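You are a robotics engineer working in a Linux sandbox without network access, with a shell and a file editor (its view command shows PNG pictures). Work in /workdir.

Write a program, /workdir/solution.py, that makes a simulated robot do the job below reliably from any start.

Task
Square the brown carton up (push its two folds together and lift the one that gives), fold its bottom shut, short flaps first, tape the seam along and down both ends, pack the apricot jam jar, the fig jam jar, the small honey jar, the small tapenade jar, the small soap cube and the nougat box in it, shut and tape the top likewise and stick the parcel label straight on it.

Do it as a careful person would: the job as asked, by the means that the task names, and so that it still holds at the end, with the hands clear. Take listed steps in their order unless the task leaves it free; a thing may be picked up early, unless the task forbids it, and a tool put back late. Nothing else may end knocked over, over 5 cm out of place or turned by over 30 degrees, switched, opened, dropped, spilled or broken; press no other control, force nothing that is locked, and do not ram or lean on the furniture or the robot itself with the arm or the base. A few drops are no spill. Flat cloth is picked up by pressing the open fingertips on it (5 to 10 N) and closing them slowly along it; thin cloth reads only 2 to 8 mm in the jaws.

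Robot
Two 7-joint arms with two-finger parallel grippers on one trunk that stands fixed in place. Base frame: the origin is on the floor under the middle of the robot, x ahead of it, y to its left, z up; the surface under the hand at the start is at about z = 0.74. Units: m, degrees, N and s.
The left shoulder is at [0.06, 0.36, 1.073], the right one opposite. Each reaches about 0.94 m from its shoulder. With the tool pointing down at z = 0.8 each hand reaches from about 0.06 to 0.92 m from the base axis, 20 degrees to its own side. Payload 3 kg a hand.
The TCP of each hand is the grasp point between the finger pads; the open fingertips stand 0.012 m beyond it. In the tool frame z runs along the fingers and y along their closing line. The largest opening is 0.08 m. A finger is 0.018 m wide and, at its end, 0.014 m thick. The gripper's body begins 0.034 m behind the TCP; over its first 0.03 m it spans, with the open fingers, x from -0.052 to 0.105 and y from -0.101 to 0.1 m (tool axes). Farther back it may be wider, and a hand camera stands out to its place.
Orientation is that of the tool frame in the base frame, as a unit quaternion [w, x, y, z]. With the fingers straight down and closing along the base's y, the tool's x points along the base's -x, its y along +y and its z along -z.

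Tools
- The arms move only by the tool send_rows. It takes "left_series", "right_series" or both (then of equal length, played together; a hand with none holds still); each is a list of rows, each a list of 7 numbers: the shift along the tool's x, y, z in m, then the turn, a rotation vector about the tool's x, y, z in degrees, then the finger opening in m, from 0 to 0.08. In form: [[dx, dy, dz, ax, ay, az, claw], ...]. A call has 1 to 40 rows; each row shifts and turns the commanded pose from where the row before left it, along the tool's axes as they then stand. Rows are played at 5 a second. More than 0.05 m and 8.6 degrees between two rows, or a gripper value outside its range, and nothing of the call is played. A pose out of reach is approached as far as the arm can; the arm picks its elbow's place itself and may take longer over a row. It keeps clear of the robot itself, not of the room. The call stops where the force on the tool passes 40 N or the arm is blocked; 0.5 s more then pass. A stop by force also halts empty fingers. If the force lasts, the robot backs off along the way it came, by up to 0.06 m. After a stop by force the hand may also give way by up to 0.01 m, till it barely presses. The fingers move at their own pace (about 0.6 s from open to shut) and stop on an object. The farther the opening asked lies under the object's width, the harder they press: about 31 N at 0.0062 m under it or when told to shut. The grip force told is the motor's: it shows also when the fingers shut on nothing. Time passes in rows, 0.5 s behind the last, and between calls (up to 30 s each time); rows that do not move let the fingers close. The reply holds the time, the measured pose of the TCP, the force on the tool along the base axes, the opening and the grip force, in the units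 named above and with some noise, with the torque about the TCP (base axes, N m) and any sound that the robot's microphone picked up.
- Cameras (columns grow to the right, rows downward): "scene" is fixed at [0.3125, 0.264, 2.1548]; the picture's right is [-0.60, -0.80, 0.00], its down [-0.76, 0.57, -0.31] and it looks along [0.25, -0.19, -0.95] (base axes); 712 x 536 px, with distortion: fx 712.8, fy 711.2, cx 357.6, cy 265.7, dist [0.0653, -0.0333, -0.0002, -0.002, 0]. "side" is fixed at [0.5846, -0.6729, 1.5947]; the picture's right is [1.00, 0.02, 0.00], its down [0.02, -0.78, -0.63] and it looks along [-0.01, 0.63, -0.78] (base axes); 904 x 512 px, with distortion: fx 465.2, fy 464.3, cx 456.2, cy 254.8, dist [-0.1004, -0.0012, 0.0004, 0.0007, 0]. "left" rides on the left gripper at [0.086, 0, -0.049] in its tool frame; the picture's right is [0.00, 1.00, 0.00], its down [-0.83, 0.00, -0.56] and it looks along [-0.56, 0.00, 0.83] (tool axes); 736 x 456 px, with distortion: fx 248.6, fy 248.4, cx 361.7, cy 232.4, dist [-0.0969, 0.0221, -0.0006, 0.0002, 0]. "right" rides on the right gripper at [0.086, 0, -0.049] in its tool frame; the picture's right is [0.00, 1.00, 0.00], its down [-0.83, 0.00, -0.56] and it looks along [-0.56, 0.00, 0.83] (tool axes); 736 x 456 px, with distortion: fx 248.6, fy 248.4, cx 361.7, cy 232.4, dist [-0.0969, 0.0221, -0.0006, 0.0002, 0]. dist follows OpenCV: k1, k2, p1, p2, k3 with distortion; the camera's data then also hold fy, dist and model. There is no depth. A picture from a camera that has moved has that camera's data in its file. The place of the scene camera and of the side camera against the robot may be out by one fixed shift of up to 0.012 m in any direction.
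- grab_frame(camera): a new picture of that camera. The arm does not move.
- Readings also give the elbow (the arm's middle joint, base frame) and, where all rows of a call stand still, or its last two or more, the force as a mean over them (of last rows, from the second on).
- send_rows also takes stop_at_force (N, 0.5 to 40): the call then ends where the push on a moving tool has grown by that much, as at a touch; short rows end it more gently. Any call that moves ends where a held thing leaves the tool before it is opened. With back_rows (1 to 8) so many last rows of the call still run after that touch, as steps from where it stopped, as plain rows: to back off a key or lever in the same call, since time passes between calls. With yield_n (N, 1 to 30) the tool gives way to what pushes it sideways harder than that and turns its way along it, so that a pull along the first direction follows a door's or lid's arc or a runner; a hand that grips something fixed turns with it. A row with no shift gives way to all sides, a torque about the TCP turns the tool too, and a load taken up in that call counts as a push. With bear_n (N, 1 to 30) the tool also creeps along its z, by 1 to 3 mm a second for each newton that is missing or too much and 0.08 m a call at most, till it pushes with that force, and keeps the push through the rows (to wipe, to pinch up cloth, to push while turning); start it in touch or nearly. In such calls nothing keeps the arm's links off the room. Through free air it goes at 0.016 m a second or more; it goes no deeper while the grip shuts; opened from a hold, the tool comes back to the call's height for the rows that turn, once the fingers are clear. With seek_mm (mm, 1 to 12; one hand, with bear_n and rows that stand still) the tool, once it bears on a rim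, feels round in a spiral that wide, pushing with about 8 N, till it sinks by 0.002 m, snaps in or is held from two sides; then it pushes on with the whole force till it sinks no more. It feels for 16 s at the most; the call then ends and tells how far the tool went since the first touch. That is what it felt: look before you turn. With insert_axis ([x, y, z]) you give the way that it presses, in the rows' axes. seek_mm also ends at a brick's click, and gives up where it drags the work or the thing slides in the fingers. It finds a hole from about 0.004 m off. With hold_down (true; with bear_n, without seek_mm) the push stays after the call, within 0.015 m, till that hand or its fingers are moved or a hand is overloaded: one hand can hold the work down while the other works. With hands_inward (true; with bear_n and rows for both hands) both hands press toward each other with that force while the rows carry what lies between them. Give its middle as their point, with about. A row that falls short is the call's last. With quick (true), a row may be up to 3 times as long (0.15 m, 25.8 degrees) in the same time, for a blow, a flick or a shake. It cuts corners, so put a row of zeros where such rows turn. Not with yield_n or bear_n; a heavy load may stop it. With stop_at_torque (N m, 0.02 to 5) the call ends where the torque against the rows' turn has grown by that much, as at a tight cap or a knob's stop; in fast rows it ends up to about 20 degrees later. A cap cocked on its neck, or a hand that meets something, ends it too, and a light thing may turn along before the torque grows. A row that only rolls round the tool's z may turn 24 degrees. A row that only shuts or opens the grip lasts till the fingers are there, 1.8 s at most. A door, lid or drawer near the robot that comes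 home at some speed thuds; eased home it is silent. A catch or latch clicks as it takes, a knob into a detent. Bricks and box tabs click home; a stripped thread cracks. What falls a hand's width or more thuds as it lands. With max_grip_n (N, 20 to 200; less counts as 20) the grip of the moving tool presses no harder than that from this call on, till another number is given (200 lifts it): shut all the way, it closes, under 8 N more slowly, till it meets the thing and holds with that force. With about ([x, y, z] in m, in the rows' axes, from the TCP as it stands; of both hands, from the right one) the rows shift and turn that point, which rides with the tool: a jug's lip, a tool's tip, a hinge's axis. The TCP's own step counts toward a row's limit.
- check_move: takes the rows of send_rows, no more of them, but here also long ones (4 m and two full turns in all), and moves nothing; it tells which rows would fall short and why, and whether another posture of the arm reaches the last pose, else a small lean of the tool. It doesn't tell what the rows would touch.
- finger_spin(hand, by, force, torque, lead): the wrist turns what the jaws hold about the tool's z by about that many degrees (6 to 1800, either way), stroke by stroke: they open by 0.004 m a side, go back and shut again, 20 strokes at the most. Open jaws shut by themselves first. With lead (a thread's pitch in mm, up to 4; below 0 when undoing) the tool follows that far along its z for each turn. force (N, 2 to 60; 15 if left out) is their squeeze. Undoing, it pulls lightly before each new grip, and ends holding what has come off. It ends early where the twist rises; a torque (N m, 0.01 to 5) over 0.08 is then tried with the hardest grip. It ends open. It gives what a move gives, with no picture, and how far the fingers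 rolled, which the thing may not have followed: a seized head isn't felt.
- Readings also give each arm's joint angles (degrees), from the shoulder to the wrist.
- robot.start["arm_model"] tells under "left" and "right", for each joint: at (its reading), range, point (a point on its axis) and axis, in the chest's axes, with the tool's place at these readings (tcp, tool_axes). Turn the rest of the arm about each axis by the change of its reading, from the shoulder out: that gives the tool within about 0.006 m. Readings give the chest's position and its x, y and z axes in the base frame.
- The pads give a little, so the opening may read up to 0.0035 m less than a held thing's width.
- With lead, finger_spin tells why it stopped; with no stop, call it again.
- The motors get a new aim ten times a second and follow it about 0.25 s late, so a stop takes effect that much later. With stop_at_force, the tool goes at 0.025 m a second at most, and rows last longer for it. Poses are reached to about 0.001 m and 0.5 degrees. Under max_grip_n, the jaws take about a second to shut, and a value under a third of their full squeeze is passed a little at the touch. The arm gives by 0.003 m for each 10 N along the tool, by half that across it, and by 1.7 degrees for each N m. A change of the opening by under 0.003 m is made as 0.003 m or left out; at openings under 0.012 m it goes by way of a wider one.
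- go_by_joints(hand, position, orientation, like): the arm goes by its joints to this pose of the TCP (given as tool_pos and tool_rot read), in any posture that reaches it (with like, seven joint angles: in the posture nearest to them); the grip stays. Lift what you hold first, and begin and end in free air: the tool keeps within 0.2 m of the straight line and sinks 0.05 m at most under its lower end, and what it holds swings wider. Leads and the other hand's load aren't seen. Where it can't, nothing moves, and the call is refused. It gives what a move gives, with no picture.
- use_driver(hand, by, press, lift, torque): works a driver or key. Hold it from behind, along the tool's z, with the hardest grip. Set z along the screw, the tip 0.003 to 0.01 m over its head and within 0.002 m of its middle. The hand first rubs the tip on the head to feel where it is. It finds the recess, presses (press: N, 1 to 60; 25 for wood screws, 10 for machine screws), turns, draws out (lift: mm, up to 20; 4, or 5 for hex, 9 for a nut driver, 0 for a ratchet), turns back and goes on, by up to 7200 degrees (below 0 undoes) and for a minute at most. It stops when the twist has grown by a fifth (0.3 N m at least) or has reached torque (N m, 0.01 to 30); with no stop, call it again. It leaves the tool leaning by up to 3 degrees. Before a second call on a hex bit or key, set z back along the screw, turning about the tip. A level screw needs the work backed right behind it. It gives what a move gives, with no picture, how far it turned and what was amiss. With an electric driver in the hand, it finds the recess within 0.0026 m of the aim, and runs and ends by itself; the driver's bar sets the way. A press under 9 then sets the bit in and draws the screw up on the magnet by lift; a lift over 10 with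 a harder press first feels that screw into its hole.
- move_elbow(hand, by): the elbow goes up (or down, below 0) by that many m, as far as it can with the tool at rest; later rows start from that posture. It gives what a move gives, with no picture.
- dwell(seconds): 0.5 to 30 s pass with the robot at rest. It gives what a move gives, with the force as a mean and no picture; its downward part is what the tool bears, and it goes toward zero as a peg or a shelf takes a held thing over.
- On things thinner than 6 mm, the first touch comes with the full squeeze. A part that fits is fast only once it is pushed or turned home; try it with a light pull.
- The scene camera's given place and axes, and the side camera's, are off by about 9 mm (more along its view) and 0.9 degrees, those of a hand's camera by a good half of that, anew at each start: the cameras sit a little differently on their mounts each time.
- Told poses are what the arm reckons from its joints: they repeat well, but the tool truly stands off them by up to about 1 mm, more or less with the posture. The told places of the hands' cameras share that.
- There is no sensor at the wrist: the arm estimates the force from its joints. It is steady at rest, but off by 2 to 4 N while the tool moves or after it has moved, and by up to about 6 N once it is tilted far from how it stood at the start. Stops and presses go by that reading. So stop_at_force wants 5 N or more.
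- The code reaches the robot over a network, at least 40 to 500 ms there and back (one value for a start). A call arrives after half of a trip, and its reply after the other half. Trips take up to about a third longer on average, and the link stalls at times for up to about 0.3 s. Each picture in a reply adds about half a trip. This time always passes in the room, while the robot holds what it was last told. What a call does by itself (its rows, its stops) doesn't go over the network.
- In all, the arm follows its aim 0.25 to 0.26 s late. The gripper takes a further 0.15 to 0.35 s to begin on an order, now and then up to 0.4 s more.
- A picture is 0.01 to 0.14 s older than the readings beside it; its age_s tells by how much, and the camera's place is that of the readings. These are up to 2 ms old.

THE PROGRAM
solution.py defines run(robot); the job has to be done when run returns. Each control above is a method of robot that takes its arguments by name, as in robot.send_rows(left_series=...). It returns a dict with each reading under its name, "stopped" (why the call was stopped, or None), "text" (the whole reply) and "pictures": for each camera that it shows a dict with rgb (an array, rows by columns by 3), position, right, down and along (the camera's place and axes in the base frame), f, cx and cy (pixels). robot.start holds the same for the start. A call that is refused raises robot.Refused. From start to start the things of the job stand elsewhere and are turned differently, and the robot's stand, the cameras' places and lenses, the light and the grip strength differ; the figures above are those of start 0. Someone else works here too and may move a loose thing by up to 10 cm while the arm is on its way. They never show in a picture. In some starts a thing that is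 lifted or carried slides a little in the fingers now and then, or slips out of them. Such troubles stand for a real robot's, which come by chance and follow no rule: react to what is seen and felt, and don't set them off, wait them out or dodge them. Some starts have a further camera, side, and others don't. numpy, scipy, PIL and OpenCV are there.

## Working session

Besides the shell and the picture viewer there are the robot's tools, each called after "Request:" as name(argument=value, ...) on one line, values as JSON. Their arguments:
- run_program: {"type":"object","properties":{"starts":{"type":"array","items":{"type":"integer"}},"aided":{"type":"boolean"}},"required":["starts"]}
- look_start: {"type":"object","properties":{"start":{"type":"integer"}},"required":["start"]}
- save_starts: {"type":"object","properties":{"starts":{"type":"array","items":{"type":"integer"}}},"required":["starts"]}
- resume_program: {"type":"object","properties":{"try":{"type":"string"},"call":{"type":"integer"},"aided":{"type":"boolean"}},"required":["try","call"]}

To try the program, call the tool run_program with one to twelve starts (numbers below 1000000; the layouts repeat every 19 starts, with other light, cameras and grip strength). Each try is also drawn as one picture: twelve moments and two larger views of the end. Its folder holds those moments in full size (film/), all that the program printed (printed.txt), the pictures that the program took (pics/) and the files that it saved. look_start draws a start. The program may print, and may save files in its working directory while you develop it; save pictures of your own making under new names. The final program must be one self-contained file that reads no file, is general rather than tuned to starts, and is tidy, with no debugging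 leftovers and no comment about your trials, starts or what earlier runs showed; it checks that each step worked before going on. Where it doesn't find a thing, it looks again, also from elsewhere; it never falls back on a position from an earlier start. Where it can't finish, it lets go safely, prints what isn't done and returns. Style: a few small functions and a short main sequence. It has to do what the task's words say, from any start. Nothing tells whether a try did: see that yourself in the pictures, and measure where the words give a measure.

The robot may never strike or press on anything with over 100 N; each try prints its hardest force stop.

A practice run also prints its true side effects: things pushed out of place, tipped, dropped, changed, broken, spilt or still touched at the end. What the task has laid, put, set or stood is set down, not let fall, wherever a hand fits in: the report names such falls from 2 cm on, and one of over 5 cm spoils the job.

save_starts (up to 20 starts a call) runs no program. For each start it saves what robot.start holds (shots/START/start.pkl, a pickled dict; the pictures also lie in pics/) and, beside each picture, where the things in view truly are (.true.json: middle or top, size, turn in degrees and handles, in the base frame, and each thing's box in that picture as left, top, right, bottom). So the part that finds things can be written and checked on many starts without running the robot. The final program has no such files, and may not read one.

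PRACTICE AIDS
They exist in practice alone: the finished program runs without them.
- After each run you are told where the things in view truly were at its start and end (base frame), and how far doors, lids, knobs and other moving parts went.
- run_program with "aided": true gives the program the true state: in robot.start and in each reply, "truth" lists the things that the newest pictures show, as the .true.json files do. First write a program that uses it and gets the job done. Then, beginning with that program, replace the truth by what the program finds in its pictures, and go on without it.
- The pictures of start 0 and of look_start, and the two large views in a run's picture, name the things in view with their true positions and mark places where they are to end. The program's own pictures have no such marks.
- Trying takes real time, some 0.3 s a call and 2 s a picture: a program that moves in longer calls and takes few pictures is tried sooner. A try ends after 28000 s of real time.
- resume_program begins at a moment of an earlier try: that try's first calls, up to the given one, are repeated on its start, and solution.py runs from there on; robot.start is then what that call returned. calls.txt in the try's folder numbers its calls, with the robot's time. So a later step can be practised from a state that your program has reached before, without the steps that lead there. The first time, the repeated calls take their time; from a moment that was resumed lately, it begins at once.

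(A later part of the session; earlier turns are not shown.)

```bash
cd /workdir && ls && wc -l src/*.py e.py && cat src/a_core.py && cat L B
```

```text
B
L
__pycache__
base.py
chk.py
crop.py
e.py
err.pkl
fake.py
gt.py
kin.py
lay.py
layouts.pkl
leaf.pkl
lib.py
mont.py
off.py
old
ortho.py
pics
runs
shots
solution.py
sq.py
src
src_056
src_059
src_062
start0
t.py
t1.py
t2.py
t_box.py
t_box2.py
t_cal.py
t_cal2.py
t_cal3.py
t_col.py
t_conf.py
t_far.py
t_flat.py
t_gun.py
t_gun2.py
t_gun3.py
t_gun4.py
t_gun5.py
t_gun6.py
t_jump.py
t_leaf.py
t_o.py
t_room.py
t_tape.py
t_th.py
tabs.py
v
vd.py
  192 src/a_core.py
  253 src/b_eye.py
  452 src/c_box.py
  254 src/d_job.py
   81 src/y_dev.py
   33 e.py
 1265 total
"""Erect a carton, tape its bottom, pack six goods, tape its top and label it."""
from collections import namedtuple
from contextlib import contextmanager, suppress
from functools import partial
from itertools import combinations, product

import cv2
import numpy as np
from scipy.optimize import least_squares
from scipy.spatial.transform import Rotation

X, Y, Z = np.eye(3)
HANDS = ('left', 'right')
SIDES = {'left': Y, 'right': -Y}
TABLE = 0.74
RIGHT_SHOULDER = np.array([0.06, -0.36, 1.073])
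USUAL = (15, -15, 0, 135, 0, 60, 15)       # joint angles of an arm with its fingers down


class Failed(Exception):
    """A move or a step did not work."""


# ---------------------------------------------------------------- geometry

def vec(*values):
    return np.array(values, float)


def unit(v):
    return np.asarray(v, float) / np.linalg.norm(v)


def sin(degrees):
    return np.sin(np.radians(degrees))


def cos(degrees):
    return np.cos(np.radians(degrees))


def arc(first, last, step=15.0):
    return np.linspace(first, last, int(np.ceil(np.abs(last - first).max() / step)) + 1)


def turn(axis, degrees):
    return Rotation.from_rotvec(unit(axis) * np.radians(degrees)).as_matrix()


def frame(z, x):
    return np.column_stack([x, np.cross(z, x), z])


def down(yaw=0.0):
    """Fingers straight down; at yaw 0 the camera is on the robot's side."""
    return turn(Z, yaw) @ frame(-Z, -X)


def lean(side, degrees, camera=1):
    """Hand leaning toward `side`, its camera on the upper (1) or lower (-1) side."""
    return frame(-side * sin(degrees) - Z * cos(degrees),
                 camera * (Z * sin(degrees) - side * cos(degrees)))


def touch(point, normal, rot, claw, gap=0.0):
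    """Hand pose whose fingertips stand `gap` off the plane through `point`."""
    reach = abs(rot[:, 0] @ normal) * 0.009 + abs(rot[:, 1] @ normal) * (claw / 2 + 0.014)
    return point + (gap + reach) * normal - 0.012 * rot[:, 2], rot, claw


# ---------------------------------------------------------------- motion

class Arms:
    """Moves both hands through waypoints (position, rotation, opening); None keeps a value."""

    def __init__(self, robot):
        self.robot, self.reading = robot, robot.start
        self.aim = {h: self.pose(h) for h in HANDS}
        self.claw = {h: min(0.08, max(0.0, self.width(h))) for h in HANDS}
        self.errors, self.views = {h: np.zeros(6) for h in HANDS}, {}

    def call(self, control, **arguments):
        try:
            self.reading, self.views = getattr(self.robot, control)(**arguments), {}
        except self.robot.Refused as refusal:
            self.aim = {h: self.pose(h) for h in HANDS}
            raise Failed(refusal) from None
        return self.reading

    def pose(self, hand):
        w, x, y, z = self.reading[hand + '_tool_rot']
        return vec(*self.reading[hand + '_tool_pos']), Rotation.from_quat([x, y, z, w]).as_matrix()

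    def width(self, hand):
        return self.reading[hand + '_width']

    def rows(self, paths, step, twist):
        rows = {h: [] for h in paths}
        for k in range(max(map(len, paths.values()))):
            legs, count = {}, 1
            for hand, path in paths.items():
                old = (*self.aim[hand], self.claw[hand])
                asked = (*(path[k] if k < len(path) else ()), None, None, None)
                pos, rot, claw = (o if a is None else a for o, a in zip(old, asked))
                spin = Rotation.from_matrix(old[1].T @ rot).as_rotvec()
                legs[hand] = old[1], pos - old[0], spin, claw
                size = max(np.linalg.norm(pos - old[0]) / step, np.degrees(np.linalg.norm(spin)) / twist)
                count = max(count, int(np.ceil(size - 1e-6)))
                self.aim[hand], self.claw[hand] = (pos, rot), claw
            for hand, (rot, shift, spin, claw) in legs.items():
                for i in range(count):
                    axes = rot @ Rotation.from_rotvec(spin * i / count).as_matrix()
                    rows[hand].append(np.r_[axes.T @ shift / count, np.degrees(spin) / count, claw].tolist())
        return rows

    def move(self, paths, step=0.04, twist=8.0, **options):
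        """Plays the paths; returns True where a stop that was asked for ended them."""
        paths = {h: p if isinstance(p, list) else [p] for h, p in paths.items()}
        rows = self.rows(paths, step, twist)
        for first in range(0, len(rows[next(iter(rows))]), 40):
            series = {h + '_series': r[first:first + 40] for h, r in rows.items()}
            stopped = self.call('send_rows', **series, **options)['stopped']
            if stopped or 'out of reach' in self.reading['text']:
                self.aim.update({h: self.pose(h) for h in paths})
                if stopped and 'stop_at_force' in options and 'left the tool' not in stopped:
                    return True
                raise Failed(stopped or 'a pose was out of reach')
        return False

    def follow(self, steps, step=0.04, twist=8.0):
        self.move({h: [poses[h] for poses in steps] for h in HANDS}, step, twist)

    def go(self, hand, pos=None, rot=None, claw=None, **options):
        return self.move({hand: (pos, rot, claw)}, **options)

    def shift(self, hand, by, **options):
        return self.go(hand, self.aim[hand][0] + by, **options)

    def grip(self, hand, claw, **options):
        self.move({hand: [(None, None, claw), (), (), ()]}, **options)
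        return self.width(hand)

    def park(self, spots):
        """Brings the hands up to the spots, fingers down and open, and the arms into their usual posture."""
        paths = {}
        for hand, spot in spots.items():
            pos, rot = self.aim[hand]
            paths[hand] = [(vec(*pos[:2], max(pos[2], min(pos[2] + 0.06, spot[2]))),)]
            if rot[0, 0] > 0.5:
                paths[hand].append((spot, lean(SIDES[hand], 0, -1)))
            paths[hand].append((spot, down(), 0.08))
        self.move(paths)
        for hand in spots:
            self.posture(hand, USUAL)

    def posture(self, hand, joints, pos=None, rot=None):
        """Brings the arm into the posture nearest to these joint angles, with the hand where it is or at a new pose."""
        if pos is not None:
            self.aim[hand] = pos, rot
        elif np.abs(vec(*self.reading[hand + '_joint angles']) - joints).max() < 50:
            return
        pos, rot = self.aim[hand]
        self.call('go_by_joints', hand=hand, position=pos.tolist(), like=list(joints),
                  orientation=np.roll(Rotation.from_matrix(rot).as_quat(), 1).tolist())

    def home(self, *hands):
        self.park({h: vec(0.45, 0, 1.08) + 0.28 * SIDES[h] for h in hands or HANDS})

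    def let_go(self, *hands):
        """Sets down what the hands hold, opens them and lifts them clear."""
        for hand in hands or HANDS:
            self.aim[hand] = self.pose(hand)
            if self.reading[hand + '_grasp_force'] > 5 and self.width(hand) > 0.001:
                with suppress(Failed):
                    self.go(hand, vec(*self.aim[hand][0][:2], TABLE + 0.02), stop_at_force=8)
            with suppress(Failed):
                self.grip(hand, min(0.08, self.width(hand) + 0.02))
                self.shift(hand, 0.09 * Z - 0.04 * self.aim[hand][1][:, 2], step=0.02)

    @contextmanager
    def trying(self, *hands):
        """Lets go where a move fails; the look that follows tells how things stand."""
        try:
            yield
        except Failed as trouble:
            print('Trouble:', trouble)
            self.let_go(*hands)

    def view(self, hand):
        if hand not in self.views:
            self.views[hand] = View(self.robot.grab_frame(camera=hand)['pictures'][hand], self.errors[hand])
        return self.views[hand]
#!/bin/bash
# L run-dir [pattern] [width]: the log without the single moves, or with those that match
R=runs/$1; echo $R $(date +%T); cat $(find $R -name log.txt) | grep -aE "^[^#]|STOP${2:+|$2}" | sed -e 's/ STATE.*//;s/[BFLR][BT]:-\?0 //g' -e 's/ 0\./ ./g;s/-0\./-./g;s/\[0\./[./g;s/  */ /g;s/, /,/g' | cut -c1-${3:-200}
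#!/bin/bash
# B: development build; B clean: final build
if [ "$1" = clean ]; then cat src/[a-d]*.py | grep -v '#D$' > solution.py; python chk.py solution.py u; else cat src/*.py e.py > solution.py; python chk.py; fi
```

```bash
cd /workdir && cat src/c_box.py
```

```text
# ---------------------------------------------------------------- squaring and turning the carton

LYING = {'flat': flat_shape(), 'tube': lying_shape(0.1025, 0.0725, (-1, 1)), 'on end': lying_shape(0.0725, 0.1025, (-1,))}
UPRIGHT, AJAR, SHUT = (0, 0, 0, 0), (90, 90, 52, 52), (90, 90, 90, 90)


class Box(namedtuple('Box', 'x y yaw form height', defaults=(0.0,))):
    """The carton: its form is a way of lying or, where it stands, the angles of its flaps. The seam runs `along`."""

    @property
    def shape(self):
        return LYING.get(self.form) or box_shape(self.height, self.form)

    @property
    def along(self):
        return turn(Z, self.yaw) @ X

    @property
    def across(self):
        return turn(Z, self.yaw) @ Y

    def at(self, along=0.0, across=0.0, up=0.0):
        return vec(self.x, self.y, TABLE + self.height + up) + along * self.along + across * self.across

    def hinge(self, side):
        if abs(side @ self.along) > 0.5:
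            return self.at(up=-0.0045) + HALF_LONG * side
        return self.at(up=-0.0015) + HALF_WIDE * side


def raised(poses, by):
    return {h: (p[0] + by * Z, *p[1:]) for h, p in poses.items()}


def free_place(wanted, half, yaw, things, xs):
    """The place near `wanted`, at one of the xs, where an oblong keeps clear of the things (x, y, radius)."""
    def merit(place):
        beyond = np.abs((things[:, :2] - place) @ turn(Z, yaw)[:2, :2]) - half
        room = np.linalg.norm(np.maximum(beyond, 0), axis=1) + np.minimum(beyond.max(1), 0) - things[:, 2]
        return min(room.min(), 0.02) - 0.05 * np.linalg.norm(place - wanted)
    return max((vec(x, y) for x in xs for y in wanted[1] + np.arange(-0.12, 0.121, 0.005)), key=merit)


def drag_flat(arms, flat, goal):
    """Presses on the middle of the flat carton and draws it over the table."""
    hand, middle, end = 'left' if flat.y > 0 else 'right', flat.at(up=0.0155), goal.at(up=0.0155)
    arms.home()
    arms.move({hand: [(middle + 0.1 * Z,), (middle + 0.013 * Z,)]})
    arms.move({hand: [(middle,), (end + 0.005 * unit(end - middle),)]}, 0.01)
    arms.shift(hand, 0.1 * Z)


def at_folds(x, y, yaw, squeeze, angle=2, leans=(12, 12), press=0.0):
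    """Both hands at the folds of the carton, which lies flat around (x, y) and is opened by `angle`."""
    u = turn(Z, yaw) @ X
    fixed = vec(x, y, TABLE + 0.006) - (0.17 - squeeze) * u
    gives = (vec(x, y, TABLE + 0.0078 + 0.14 * sin(angle) - press)
             + (0.03 + 0.14 * cos(angle) + 0.003 * sin(angle) - squeeze) * u)
    left, right = lean(-u, -leans[0], -1), lean(u, -leans[1], -1)
    return {'left': (fixed + left @ vec(0.009, 0, -0.0075), left, 0.05),
            'right': (gives + right @ vec(0.009, 0, -0.001), right, 0.05)}


def slide_flat(arms, flat, place):
    """Takes the flat carton by its folds and slides it to `place`, its folds left and right."""
    arms.follow([raised(at_folds(*flat[:3], 0.025), up) for up in (0.1, 0.022)], 0.03)
    arms.follow([raised(at_folds(*flat[:3], -0.012), up) for up in (0.018, 0.001)] + [at_folds(*flat[:3], 0.002)], 0.005)
    arms.follow([at_folds(*pose, 0.002) for pose in np.linspace(flat[:3], (*place, -90), 7)], 0.015, 4)


def open_tube(arms, x, y):
    """Pushes the folds together, lifts the one that gives and bends the tube past square."""
    def opened(angle, shift=0.105, squeeze=0.003, left=-15):
        back = max(0.0, 0.0273 - 0.0655 / np.tan(np.radians(angle)))       # the wall meets the left hand's body
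        press = np.interp(angle, (50, 85, 100, 150), (0, 0.008, 0.008, 0.003))
        leans = left, np.interp(angle, (30, 45, 85), (12, 25, 40))
        poses = at_folds(x, y - shift, -90, squeeze, angle, leans, press)
        poses['left'] = (poses['left'][0] + back * Y + 0.0055 * (left < 0) * Z, *poses['left'][1:])
        return poses

    arms.follow([at_folds(x, y, -90, 0.003), raised(at_folds(x, y, -90, 0.003), 0.02)]
                + [raised(at_folds(x, y, -90, s, leans=(-2, -2)), 0.02) for s in (0.003, 0.009)], 0.003, 4)
    arms.follow([opened(20, 0, 0.006, 10), opened(30, 0, 0.004, 10), opened(38, 0, 0.004, 10)], 0.007)
    arms.follow([opened(38, 0.05, 0.004, 8), opened(45, 0.105, 0.004, 0)], 0.012)
    arms.follow([opened(55, squeeze=0.004)], 0.004)
    arms.follow([opened(a) for a in (65, 75, 85, 93, 100)], 0.008)
    arms.move({'left': [(arms.aim['left'][0] + by,) for by in (vec(0, 0.01, 0.03), vec(0, 0.14, 0.2))]})
    arms.move({'right': [opened(a, squeeze=0.002)['right'] for a in arc(107, 137, 6)]}, 0.012)
    arms.call('dwell', seconds=8)                   # the creases take a while to set
    arms.move({'right': [opened(a, squeeze=0)['right'] for a in arc(130, 80, 10)]}, 0.012)
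    arms.shift('right', vec(0, -0.02, 0.08), step=0.02)


def square_up(arms, flat, tube):
    slide_flat(arms, flat, (tube.x, tube.y + 0.02))
    open_tube(arms, tube.x, tube.y + 0.02)


def pinch_card(arms):
    if not 0.0005 < arms.grip('right', 0.0) < 0.008:
        raise Failed('the fingers did not find the flap')


def stand_up(arms, lying, end):
    """Pinches the upper flap of the lying carton and stands it as `end`, with that flap on top."""
    reach = HALF_WIDE if end.yaw else HALF_LONG
    grasp, target = lying.at(-0.092, 0, 2 * reach + 0.002), end.at(up=0.0435) + reach * X
    level, halfway, upright = (turn(Y, a) @ frame(X, -Y) for a in (0, 45, 90))
    arms.home('left')
    arms.move({'right': [(grasp - 0.03 * X + 0.12 * Z, upright, 0.05), (grasp - 0.06 * X + 0.08 * Z, halfway),
                         (grasp - 0.05 * lying.along, turn(Z, lying.yaw) @ level)]})
    arms.go('right', grasp, step=0.015)
    pinch_card(arms)
    arms.move({'right': [(vec(*grasp[:2], 1.0),), (vec(*(grasp + target)[:2] / 2, 1.03), halfway),
                         (vec(*target[:2], 1.0), upright), (target + 0.02 * Z,)]}, 0.025, 6)
    arms.go('right', target, step=0.006)
    arms.grip('right', 0.03)
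    arms.shift('right', 0.08 * Z)


def swing_round(arms, box, end):
    """Pinches the far long flap and turns the standing carton till it stands as `end`."""
    grasp, target = (b.hinge(-b.across) + (FLAP - 0.025) * Z for b in (box, end))
    arms.home('left')
    arms.move({'right': [(grasp + 0.08 * Z, down(box.yaw), 0.04), (grasp,)]}, 0.03)
    pinch_card(arms)
    arms.move({'right': [(grasp + 0.01 * Z,), (target + 0.01 * Z, down(end.yaw)), (target,)]}, 0.01, 6)
    arms.grip('right', 0.03)
    arms.shift('right', 0.08 * Z)


def tip_over(arms, box, goal):
    """Takes the carton between both hands and stands it on an end, open toward the robot."""
    def poses(corner, roll, gap, yaw=0.0):
        rot = turn(Z, yaw) @ turn(Y, roll - 50)
        return {h: (corner + rot @ (s * (0.0835 + gap) - 0.024 * Z), rot @ lean(s, 8, -1), 0.024)
                for h, s in SIDES.items()}

    start, end = box.at(-0.103), goal.at(0.05, 0, 0.206)
    arms.follow([poses(start + 0.12 * Z, 50, 0.08, box.yaw), poses(start + 0.06 * Z, 0, 0.06, box.yaw)])
    for hand in HANDS:
        arms.posture(hand, (7, 16, 36, 137, -107, 41, 46))
    arms.follow([poses(start + 0.02 * Z, 0, 0.02, box.yaw), poses(start, 0, 0.012, box.yaw)])
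    arms.follow([poses(start, 0, -0.004, box.yaw)], 0.004)
    arms.follow([poses(start + (end - start) * r / 90 * (X + Y) + (0.206 * sin(r) + ON_FLAPS * (cos(r) - 1) + 0.02) * Z,
                       r, -0.004, box.yaw * (1 - r / 90)) for r in arc(0, 90)], 0.02, 5)
    arms.follow([poses(end, 90, -0.004), poses(end, 90, 0.015)], 0.005)
    arms.follow([poses(end + 0.1 * Z - 0.04 * X, 50, 0.06)])


# ---------------------------------------------------------------- flaps

def on_flap(box, side, angle, rot, claw, face=1, gap=0.0, lever=0.054):
    """Pose that touches a flap's outer (1) or inner (-1) face. Angle 0 is upright, 90 shut."""
    radius = np.interp(angle, (30, 70), (lever, 0.04))
    tilt = np.degrees(np.arctan2(rot[:, 2] @ side, -rot[2, 2]))
    edge = box.hinge(side) + FLAP * (Z * cos(angle) - side * sin(angle))
    angle = max(angle, tilt) if face > 0 else min(angle, tilt)      # else its edge meets the finger's side
    outward, normal = Z * cos(angle) - side * sin(angle), face * (side * cos(angle) + Z * sin(angle))
    return touch(edge - (FLAP - radius) * outward, normal, rot, claw, gap + 0.0015)


def bend_pair(arms, box, left, first, last, leans, camera=-1):
    """Bends two opposite flaps, the left hand's toward `left`, to an angle and eases them back to rest.

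    `leans` holds how far each hand leans outward at a flap that is spread and at one that is upright.
    """
    first, last = vec(*first), np.broadcast_to(last, 2)
    face, ways = np.sign(last[0] - first[0]), np.abs(last - first)
    rest = last - face * np.minimum(ways, 60)

    def poses(angles, gap=0.0):
        return {h: on_flap(box, s, a, lean(s, np.interp(a, (-50, 0), tilts), camera), 0.06, face, gap)
                for h, s, a, tilts in zip(HANDS, (left, -left), angles, leans)}
    arms.follow([raised(poses(first, 0.018), 0.07), poses(first, 0.018)])
    arms.follow([poses(first + face * np.minimum(a, ways)) for a in arc(0, ways.max())], 0.01)
    arms.follow([poses(a) for a in arc(last, rest)] + [raised(poses(rest, 0.01), 0.08)], 0.02)


def bend_long(arms, box, last, leans):
    bend_pair(arms, box, box.across, box.form[2:], last, [leans] * 2)


def bend_short(arms, box, last):
    """Bends the short flaps from the sides or, where the seam points ahead, from the near and the far end."""
    if box.yaw > 45:
        bend_pair(arms, box, box.along, box.form[1::-1], last, [(75, 75)] * 2, 1)
    else:
        arms.move({'left': (box.at(-0.15, 0.15, 0.17), down(0)), 'right': (box.at(0.1, -0.15, 0.17), down(90))})
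        bend_pair(arms, box, -box.along, box.form[:2], last, [(10, 28), (0, 14)])


def on_seam(box, up, swing=45, lift=0):
    """Left hand with one finger on the left flap; swung round that finger, the other one comes onto the right flap."""
    side, fingers = turn(Z, swing) @ box.across, turn(Z, swing) @ box.along
    return touch(box.at(-0.008, 0.029, up) - 0.037 * fingers, Z, turn(side, lift) @ lean(side, 30, -1), 0.06)


def fold_long_flaps(arms, box):
    """Holds the short flaps down and folds the long ones over them; the left hand keeps them shut."""
    holder = lean(box.across, 20)

    def hold(up):
        return touch(box.at(across=0.0085, up=up), Z, holder, 0.08)

    def right(angle, gap=0.0):
        pos, rot, claw = on_flap(box, -box.across, angle, lean(-box.across, 70), 0.02, gap=gap, lever=0.066)
        return pos + 0.03 * box.along, rot, claw

    def left(angle, gap=0.0):
        pos, rot, claw = on_flap(box, box.across, angle, lean(box.across, 30, -1), 0.06, gap=gap)
        return pos - 0.045 * box.along, rot, claw

    arms.move({'left': [(box.at(0, 0.1, 0.17), down(), 0.08), hold(0.1)],
               'right': [(box.at(0.03, -0.17, 0.12), down()), right(-30, 0.015)]})
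    if box.form not in (AJAR, SHUT):
        arms.move({'left': [hold(0.05), hold(-0.008)]}, 0.008)
    unloaded = arms.reading['right_force'][2]
    arms.move({'right': [right(a) for a in arc(-30, 60)]}, 0.008)
    note('flap force', arms.reading['right_force'][2], unloaded)  #D
    if box.form not in (AJAR, SHUT) and arms.reading['right_force'][2] < unloaded + 2.5:
        raise Failed('the long flap is not under the fingers')
    arms.shift('left', -0.11 * holder[:, 2], step=0.02)
    arms.move({'left': [(box.at(-0.04, 0.16, 0.15), down()), (box.at(-0.04, 0.16, 0.13), left(0)[1]), left(-30, 0.025)]})
    arms.move({'left': [left(a) for a in arc(-30, 60)]}, 0.008)
    arms.follow([{'left': left(a), 'right': right(a)} for a in (75, 90)], 0.006)
    arms.move({'left': [on_seam(box, -0.001, swing, 5) for swing in arc(0, 45)] + [on_seam(box, -0.0045)]}, 0.008, 6)
    arms.move({'right': [right(80), (box.at(0.03, -0.15, 0.12),)]}, 0.025)


# ---------------------------------------------------------------- tape

ROLLER = vec(-0.188, -0.034, 0.0)       # the gun's roller, seen from the hand that holds it
TAB = 0.052                             # how far the roller runs down the end walls


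def on_handle(gun):
    return placed((-0.046, -0.016, TABLE + 0.029), gun)[0, 0], down(gun[2])


def grip_gun(arms, grasp, rot, force=200):
    """Takes the handle as deep as the hand gets down; returns by how much that falls short."""
    arms.go('right', grasp + 0.2 * Z, rot, 0.055)
    arms.go('right', grasp, step=0.005, stop_at_force=10)
    short = arms.aim['right'][0][2] - grasp[2]
    if short > 0.001:
        arms.shift('right', 0.003 * Z)
    if short > 0.016 or abs(arms.grip('right', 0.0, max_grip_n=force) - 0.022) > 0.003:
        raise Failed('the fingers did not find the handle of the tape gun')
    return short


def lay_gun(arms, gun, height):
    """Carries the held gun at this height over the table to the pose `gun` and lays it down."""
    grasp, rot = on_handle(gun)
    over = grasp + height * Z
    arms.move({'right': [(vec(*arms.aim['right'][0][:2], over[2]),), (over, rot), (grasp + 0.025 * Z,)]}, 0.015, 5)
    arms.go('right', grasp, step=0.0025, stop_at_force=8)
    arms.grip('right', 0.05)
    arms.shift('right', 0.15 * Z)


def topple_gun(arms, gun):
    """Eases the gun, which stands on an edge, over onto its plate."""
    fits = {side: fit([arms.view('right')], standing_gun_shape(side), gun, (0.04, 0.04, 10)) for side in (1, -1)}
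    side = max(fits, key=lambda side: fits[side][1])
    gun = fits[side][0]
    note('topple', fits)  #D
    over_roll = placed((0.012, 0, TABLE + 0.097), gun)[0, 0]
    arms.move({'right': [(over_roll + 0.14 * Z, down((gun[2] + 90) % 180 - 90), 0.08), (over_roll + 0.1 * Z,)]})
    arms.go('right', over_roll, step=0.005, stop_at_force=8)
    arms.shift('right', 0.075 * side * turn(Z, gun[2]) @ Y, step=0.005, stop_at_force=10)
    arms.shift('right', 0.14 * Z)


def flip_gun(arms, gun, goal):
    """Lifts the upturned gun by the end of its handle, so that it swings down in a light grip, and lays it over at `goal`."""
    def swung(pose, side, angle, height=0.285):
        point = placed((0.145 - 0.285 * cos(angle), 0.016 * side, TABLE + 0.029 + height * sin(angle)), pose)[0, 0]
        away = (point - RIGHT_SHOULDER) * (X + Y)
        return point - unit(away) * max(0.0, np.linalg.norm(away) - 0.775) * sin(angle)      # stays within reach

    grip_gun(arms, swung(gun, 1, 0), down((gun[2] + 90) % 180 - 90), force=20)
    half_turn = 180 * (abs(gun[2]) < 90) + goal[2]
    arms.move({'right': [(swung(gun, 1, a),) for a in arc(0, 60)] + [(swung(gun, 1, 90, 0.3),)]}, 0.015)
    arms.move({'right': [(swung(goal, -1, 90, 0.3), down(half_turn / 2)),
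                         (None, turn(turn(Z, goal[2]) @ Y, -20) @ down(half_turn))]}, 0.02, 6)
    arms.go('right', swung(goal, -1, 90, 0.24), step=0.003, stop_at_force=6)
    height = arms.aim['right'][0][2] - TABLE - 0.029
    arms.move({'right': [(swung(goal, -1, a, height),) for a in arc(90, 0)]}, 0.012)
    arms.grip('right', 0.05, max_grip_n=200)
    arms.move({'right': [(swung(goal, -1, 0) + 0.2 * Z, down(half_turn)), (None, down(half_turn / 2)), (None, down())]})


def gun_pose(box, along, up, tilt, across=0.0):
    """Hand pose that puts the roller's axle there; `tilt` swings the handle toward the robot."""
    rot = turn(box.across, -tilt) @ frame(box.across, Z)
    return box.at(along, across, up) - rot @ ROLLER, rot


def gun_rising(box, gun):
    """Hand poses that bring the gun upright over its own place, with its nose just above the table."""
    grasp, rot = on_handle(gun)
    first, last = grasp + rot @ ROLLER + 0.03 * Z, vec(0.68, min(gun[1], box.y - 0.19), TABLE + 0.07)
    poses = []
    for part, pitch, swing in zip(np.linspace(0, 1, 7), (0, 20, 40, 55, 68, 82, 100), (0, 0, 10, 30, 55, 80, 90)):
        rot = turn(Z, gun[2] + part * (box.yaw - gun[2])) @ turn(Y, pitch) @ turn(X, swing) @ down()
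        poses.append((first + part * (last - first) - rot @ ROLLER, rot))
    return poses


def roll(arms, box, points, step=0.008, twist=4.0):
    """Leads the roller through the points; returns how far it is then held back (along, up), 0.45 mm a newton."""
    arms.move({'right': [gun_pose(box, *p) for p in points]}, step, twist)
    (pos, rot), (aim, aim_rot) = arms.pose('right'), arms.aim['right']
    lag = pos - aim + (rot - aim_rot) @ ROLLER
    return vec(lag @ box.along, lag[2], 0)


def press_roller(arms, box, point, way, give, free):
    """Moves the roller from `point` along `way`, and no farther, till the card holds it back by `give`."""
    width, gone, length = arms.width('right'), 0.0, np.linalg.norm(way)
    while True:
        held = (roll(arms, box, [point + gone * unit(way)], 0.004) - free) @ unit(give)
        miss, prised = np.linalg.norm(give) - held, arms.width('right') > width + 0.0004
        if miss < 0.0004 or prised or gone >= length:
            return point + gone * unit(way)
        gone = min(length, gone + max(0.8 * miss, 0.001))


def run_tape(arms, box):
    """Rolls tape up the far wall, along the seam and down the near wall while the left hand holds the carton."""
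    def behind(gap, up):
        return touch(box.at(end, 0.005, up), box.along, lean(box.across, 15, -1), 0.0, gap)

    end, flank = HALF_LONG + 0.0015, lean(box.across, 45, -1)
    roll(arms, box, [(end + 0.03, -TAB, -10, -0.125), (end + 0.028, -TAB, -10)], 0.02)
    free = roll(arms, box, [(end + 0.022, -TAB, -10)])
    far = press_roller(arms, box, vec(end + 0.012, -TAB, -10), -0.013 * X, vec(0.0062, 0, 0), free)[0] - 0.001
    roll(arms, box, [(far, -0.002, -10)])
    roll(arms, box, [(far - 0.004 + 0.012 * cos(a), 0.014 * sin(a), -10) for a in (30, 60, 90)], 0.004)
    up = press_roller(arms, box, vec(far - 0.014, 0.011, -10), -0.01 * Y, vec(0, 0.0028, 0), free)[1]
    roll(arms, box, [(end - 0.04, up, -5), (0.036, up, -5)])
    arms.move({'left': [on_seam(box, 0.004)] + [touch(box.at(-0.02, 0.05, z), Z, flank, 0.08) for z in (0.004, -0.004)]}, 0.01, 6)
    roll(arms, box, [(-0.017, up, 0), (-0.047, up, 20), (-0.072, up - 0.001, 40), (0.008 - end, up - 0.001, 55)])
    roll(arms, box, [(-end - 0.004, up + 0.003, 62), (-end - 0.017, 0.012, 70), (-end - 0.026, -0.006, 78)], 0.004)
    free = roll(arms, box, [(-end - 0.021, -0.006, 78)], 0.004)
    arms.move({'left': [touch(box.at(-0.02, 0.05, 0.03), Z, flank, 0.08), behind(0.014, 0.03), behind(0.008, -0.018)]}, 0.02)
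    arms.move({'left': behind(-0.001, -0.018)}, 0.004)
    near = press_roller(arms, box, vec(-end - 0.014, -0.006, 78), 0.012 * X, vec(-0.0028, -0.0022, 0), free)[0] + 0.001
    roll(arms, box, [(near, -TAB, 78)], 0.005)
    roll(arms, box, [(near, -TAB, 55), (near - 0.001, -TAB, 46), (near - 0.001, -TAB, 36)], twist=3)     # the blade cuts
    roll(arms, box, [(near - 0.035, -TAB, 36), (near - 0.035, -TAB + 0.01, 30, -0.13)], 0.02)
    arms.move({'left': [behind(0.01, -0.018), behind(0.01, 0.06), (box.at(-0.05, 0.22, 0.2), lean(Y, 0, -1), 0.08)]})


# ---------------------------------------------------------------- packing

def over_good(good, at, up=0.0):
    end, row = good.slot
    yaw = 0 if end else (at[2] + 135) % 90 - 45
    rot = turn(Z, yaw) @ lean(Y, -10 if row > 0 else 0, -1)     # leaning lifts the camera clear of the left flap
    return vec(*at[:2], TRAY + good.height - good.grip + 0.012 + up), rot, 0.066


def take_good(arms, good, at):
    """Looks at the thing once more from just above it, and takes it."""
    arms.move({'left': [over_good(good, at, 0.13), over_good(good, at, 0.07)]})
    at, merit = fit([arms.view('left')], good_shape(good, TRAY), at, (0.015, 0.015, 0 if good.slot[0] else 10))
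    if merit < CLEAR:
        raise Failed(f'the {good.name} is no longer there')
    arms.move({'left': over_good(good, at, 0.03)})
    blocked = arms.move({'left': over_good(good, at)}, 0.005, stop_at_force=10)
    if blocked or abs(arms.grip('left', 0.02) - good.width) > 0.008:
        raise Failed(f'the fingers did not find the {good.name}')


def put_good(arms, box, good):
    """Stands the held thing in its slot."""
    end, row = good.slot
    tilt = turn(Z, box.yaw) @ turn(Y, -15 * end)    # keeps the outer finger off the end wall
    base = box.at(0.066 * end, 0.003 + 0.033 * row, 0.008 + 0.007 * abs(end) - box.height)
    held, rot, _ = over_good(good, (0, 0, 0))
    target = base + (held[2] - TRAY) * tilt[:, 2]
    if not end:                                     # the hand is as long as the carton and stays above it
        target[2] = box.at(up=-0.033 + 0.003 * (row > 0))[2]
    arms.move({'left': [(vec(*arms.aim['left'][0][:2], 0.94),), (vec(*target[:2], 0.94), tilt @ rot), (target + 0.04 * Z,)]}, 0.025)
    arms.go('left', target, step=0.008)
    arms.grip('left', arms.width('left') + 0.008)
    arms.move({'left': [(target + 0.02 * tilt[:, 2],), (vec(*target[:2], 0.93),)]}, 0.02)


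# ---------------------------------------------------------------- label

Pinch = namedtuple('Pinch', 'roll skew at_feeder at_carton')     # how the hand holds the label; the arm's postures
PINCHES = (Pinch(1, 35, (10, 18, -5, 140, -110, 50, 45), (45, 27, 9, 120, -70, 68, 25)),
           Pinch(-1, 8, (-25, 16, 3, 138, 115, 38, -55), (20, 20, 18, 130, -120, 25, -125)))
LABEL_AT = (-0.008, 0.027)


def on_label(pinch, bend, ahead, pitch, claw=0.0):
    """Hand pose, one finger above the other, that holds the label's end just behind the point where it bends."""
    way = ahead * cos(pitch) - Z * sin(pitch)
    rot = frame(way, pinch.roll * np.cross(ahead, Z)) @ turn(Y, pinch.skew)
    return bend - 0.022 * way - 0.012 * rot[:, 2], rot, claw


def take_label(arms, label):
    """Pinches the end that overhangs the feeder and peels the label off."""
    ahead = turn(Z, label[2]) @ X
    pinch = PINCHES[int(label[2] - np.degrees(np.arctan2(*(label - RIGHT_SHOULDER)[1::-1])) > 12)]
    bend = vec(*label[:2], FEEDER + 0.002) - 0.019 * ahead
    arms.move({'right': on_label(pinch, bend - 0.02 * ahead + 0.2 * Z, ahead, 90, 0.06)})
    arms.posture('right', pinch.at_feeder, *on_label(pinch, bend + 0.15 * Z, ahead, 35)[:2])
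    arms.move({'right': on_label(pinch, bend - 0.04 * ahead + 0.028 * Z, ahead, 35, 0.06)})
    arms.move({'right': on_label(pinch, bend, ahead, 35, 0.06)}, 0.01)
    arms.grip('right', 0.0)
    grasp = arms.aim['right'][0]
    arms.move({'right': [(grasp + up * Z + on * ahead,) for up, on in ((0.05, 0.018), (0.13, 0.025), (0.2, 0))]}, 0.008)
    snap('label_held', 'right')  #D
    return pinch


def lay_label(arms, box, pinch):
    """Sets the free end down, holds it there with the left hand and draws the finger out from under the other end."""
    def hold(along, up, claw=0.0):
        return on_label(pinch, box.at(LABEL_AT[0] + along, LABEL_AT[1], up), box.along, 40, claw)

    def press(along, up, tilt=0, aside=0.0):
        return touch(box.at(LABEL_AT[0] + along, LABEL_AT[1] + aside, up), Z, lean(box.along, tilt, -1), 0.03)

    midway = np.mean([pinch.at_feeder, pinch.at_carton], 0), *on_label(pinch, box.at(0, -0.2, 0.2), box.along, 80)[:2]
    arms.go('left', box.at(0.02, 0.38, 0.22), lean(Y, 0, -1), 0.03)
    arms.posture('right', *midway)
    arms.posture('right', pinch.at_carton, *hold(0, 0.18)[:2])
    arms.move({'right': hold(0, 0.09)}, 0.02)
    snap('label_over', 'right', 'left')  #D
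    arms.move({'right': [hold(-0.001, 0.049), hold(-0.011, 0.035), hold(-0.016, 0.02), hold(-0.018, 0.008)]}, 0.005)
    snap('label_down', 'right', 'left')  #D
    arms.move({'left': [press(0.042, 0.12, 20, 0.18), press(0.042, 0.025, 32, 0.04), press(0.042, 0.012, 32)]})
    arms.move({'left': [press(0.042, -0.005, 32), ()]}, 0.005)
    snap('label_pressed', 'right', 'left')  #D
    arms.grip('right', 0.014)
    arms.move({'right': [hold(-0.045, 0.008, 0.014), hold(-0.07, 0.015, 0.014)]}, 0.005)
    snap('label_out', 'right', 'left')  #D
    arms.move({'right': [(box.at(-0.12, -0.1, 0.07),), (box.at(-0.08, -0.2, 0.2),)]})
    arms.posture('right', *midway)
    arms.posture('right', USUAL, box.at(-0.04, -0.28, 0.24), down())
    dabs = [press(along, up) for along in (0.012, -0.012, -0.032, -0.046) for up in (0.012, -0.005, -0.005, 0.012)]
    arms.move({'left': [press(0.042, 0.015, 32), press(0.012, 0.02)] + dabs}, 0.007)
```

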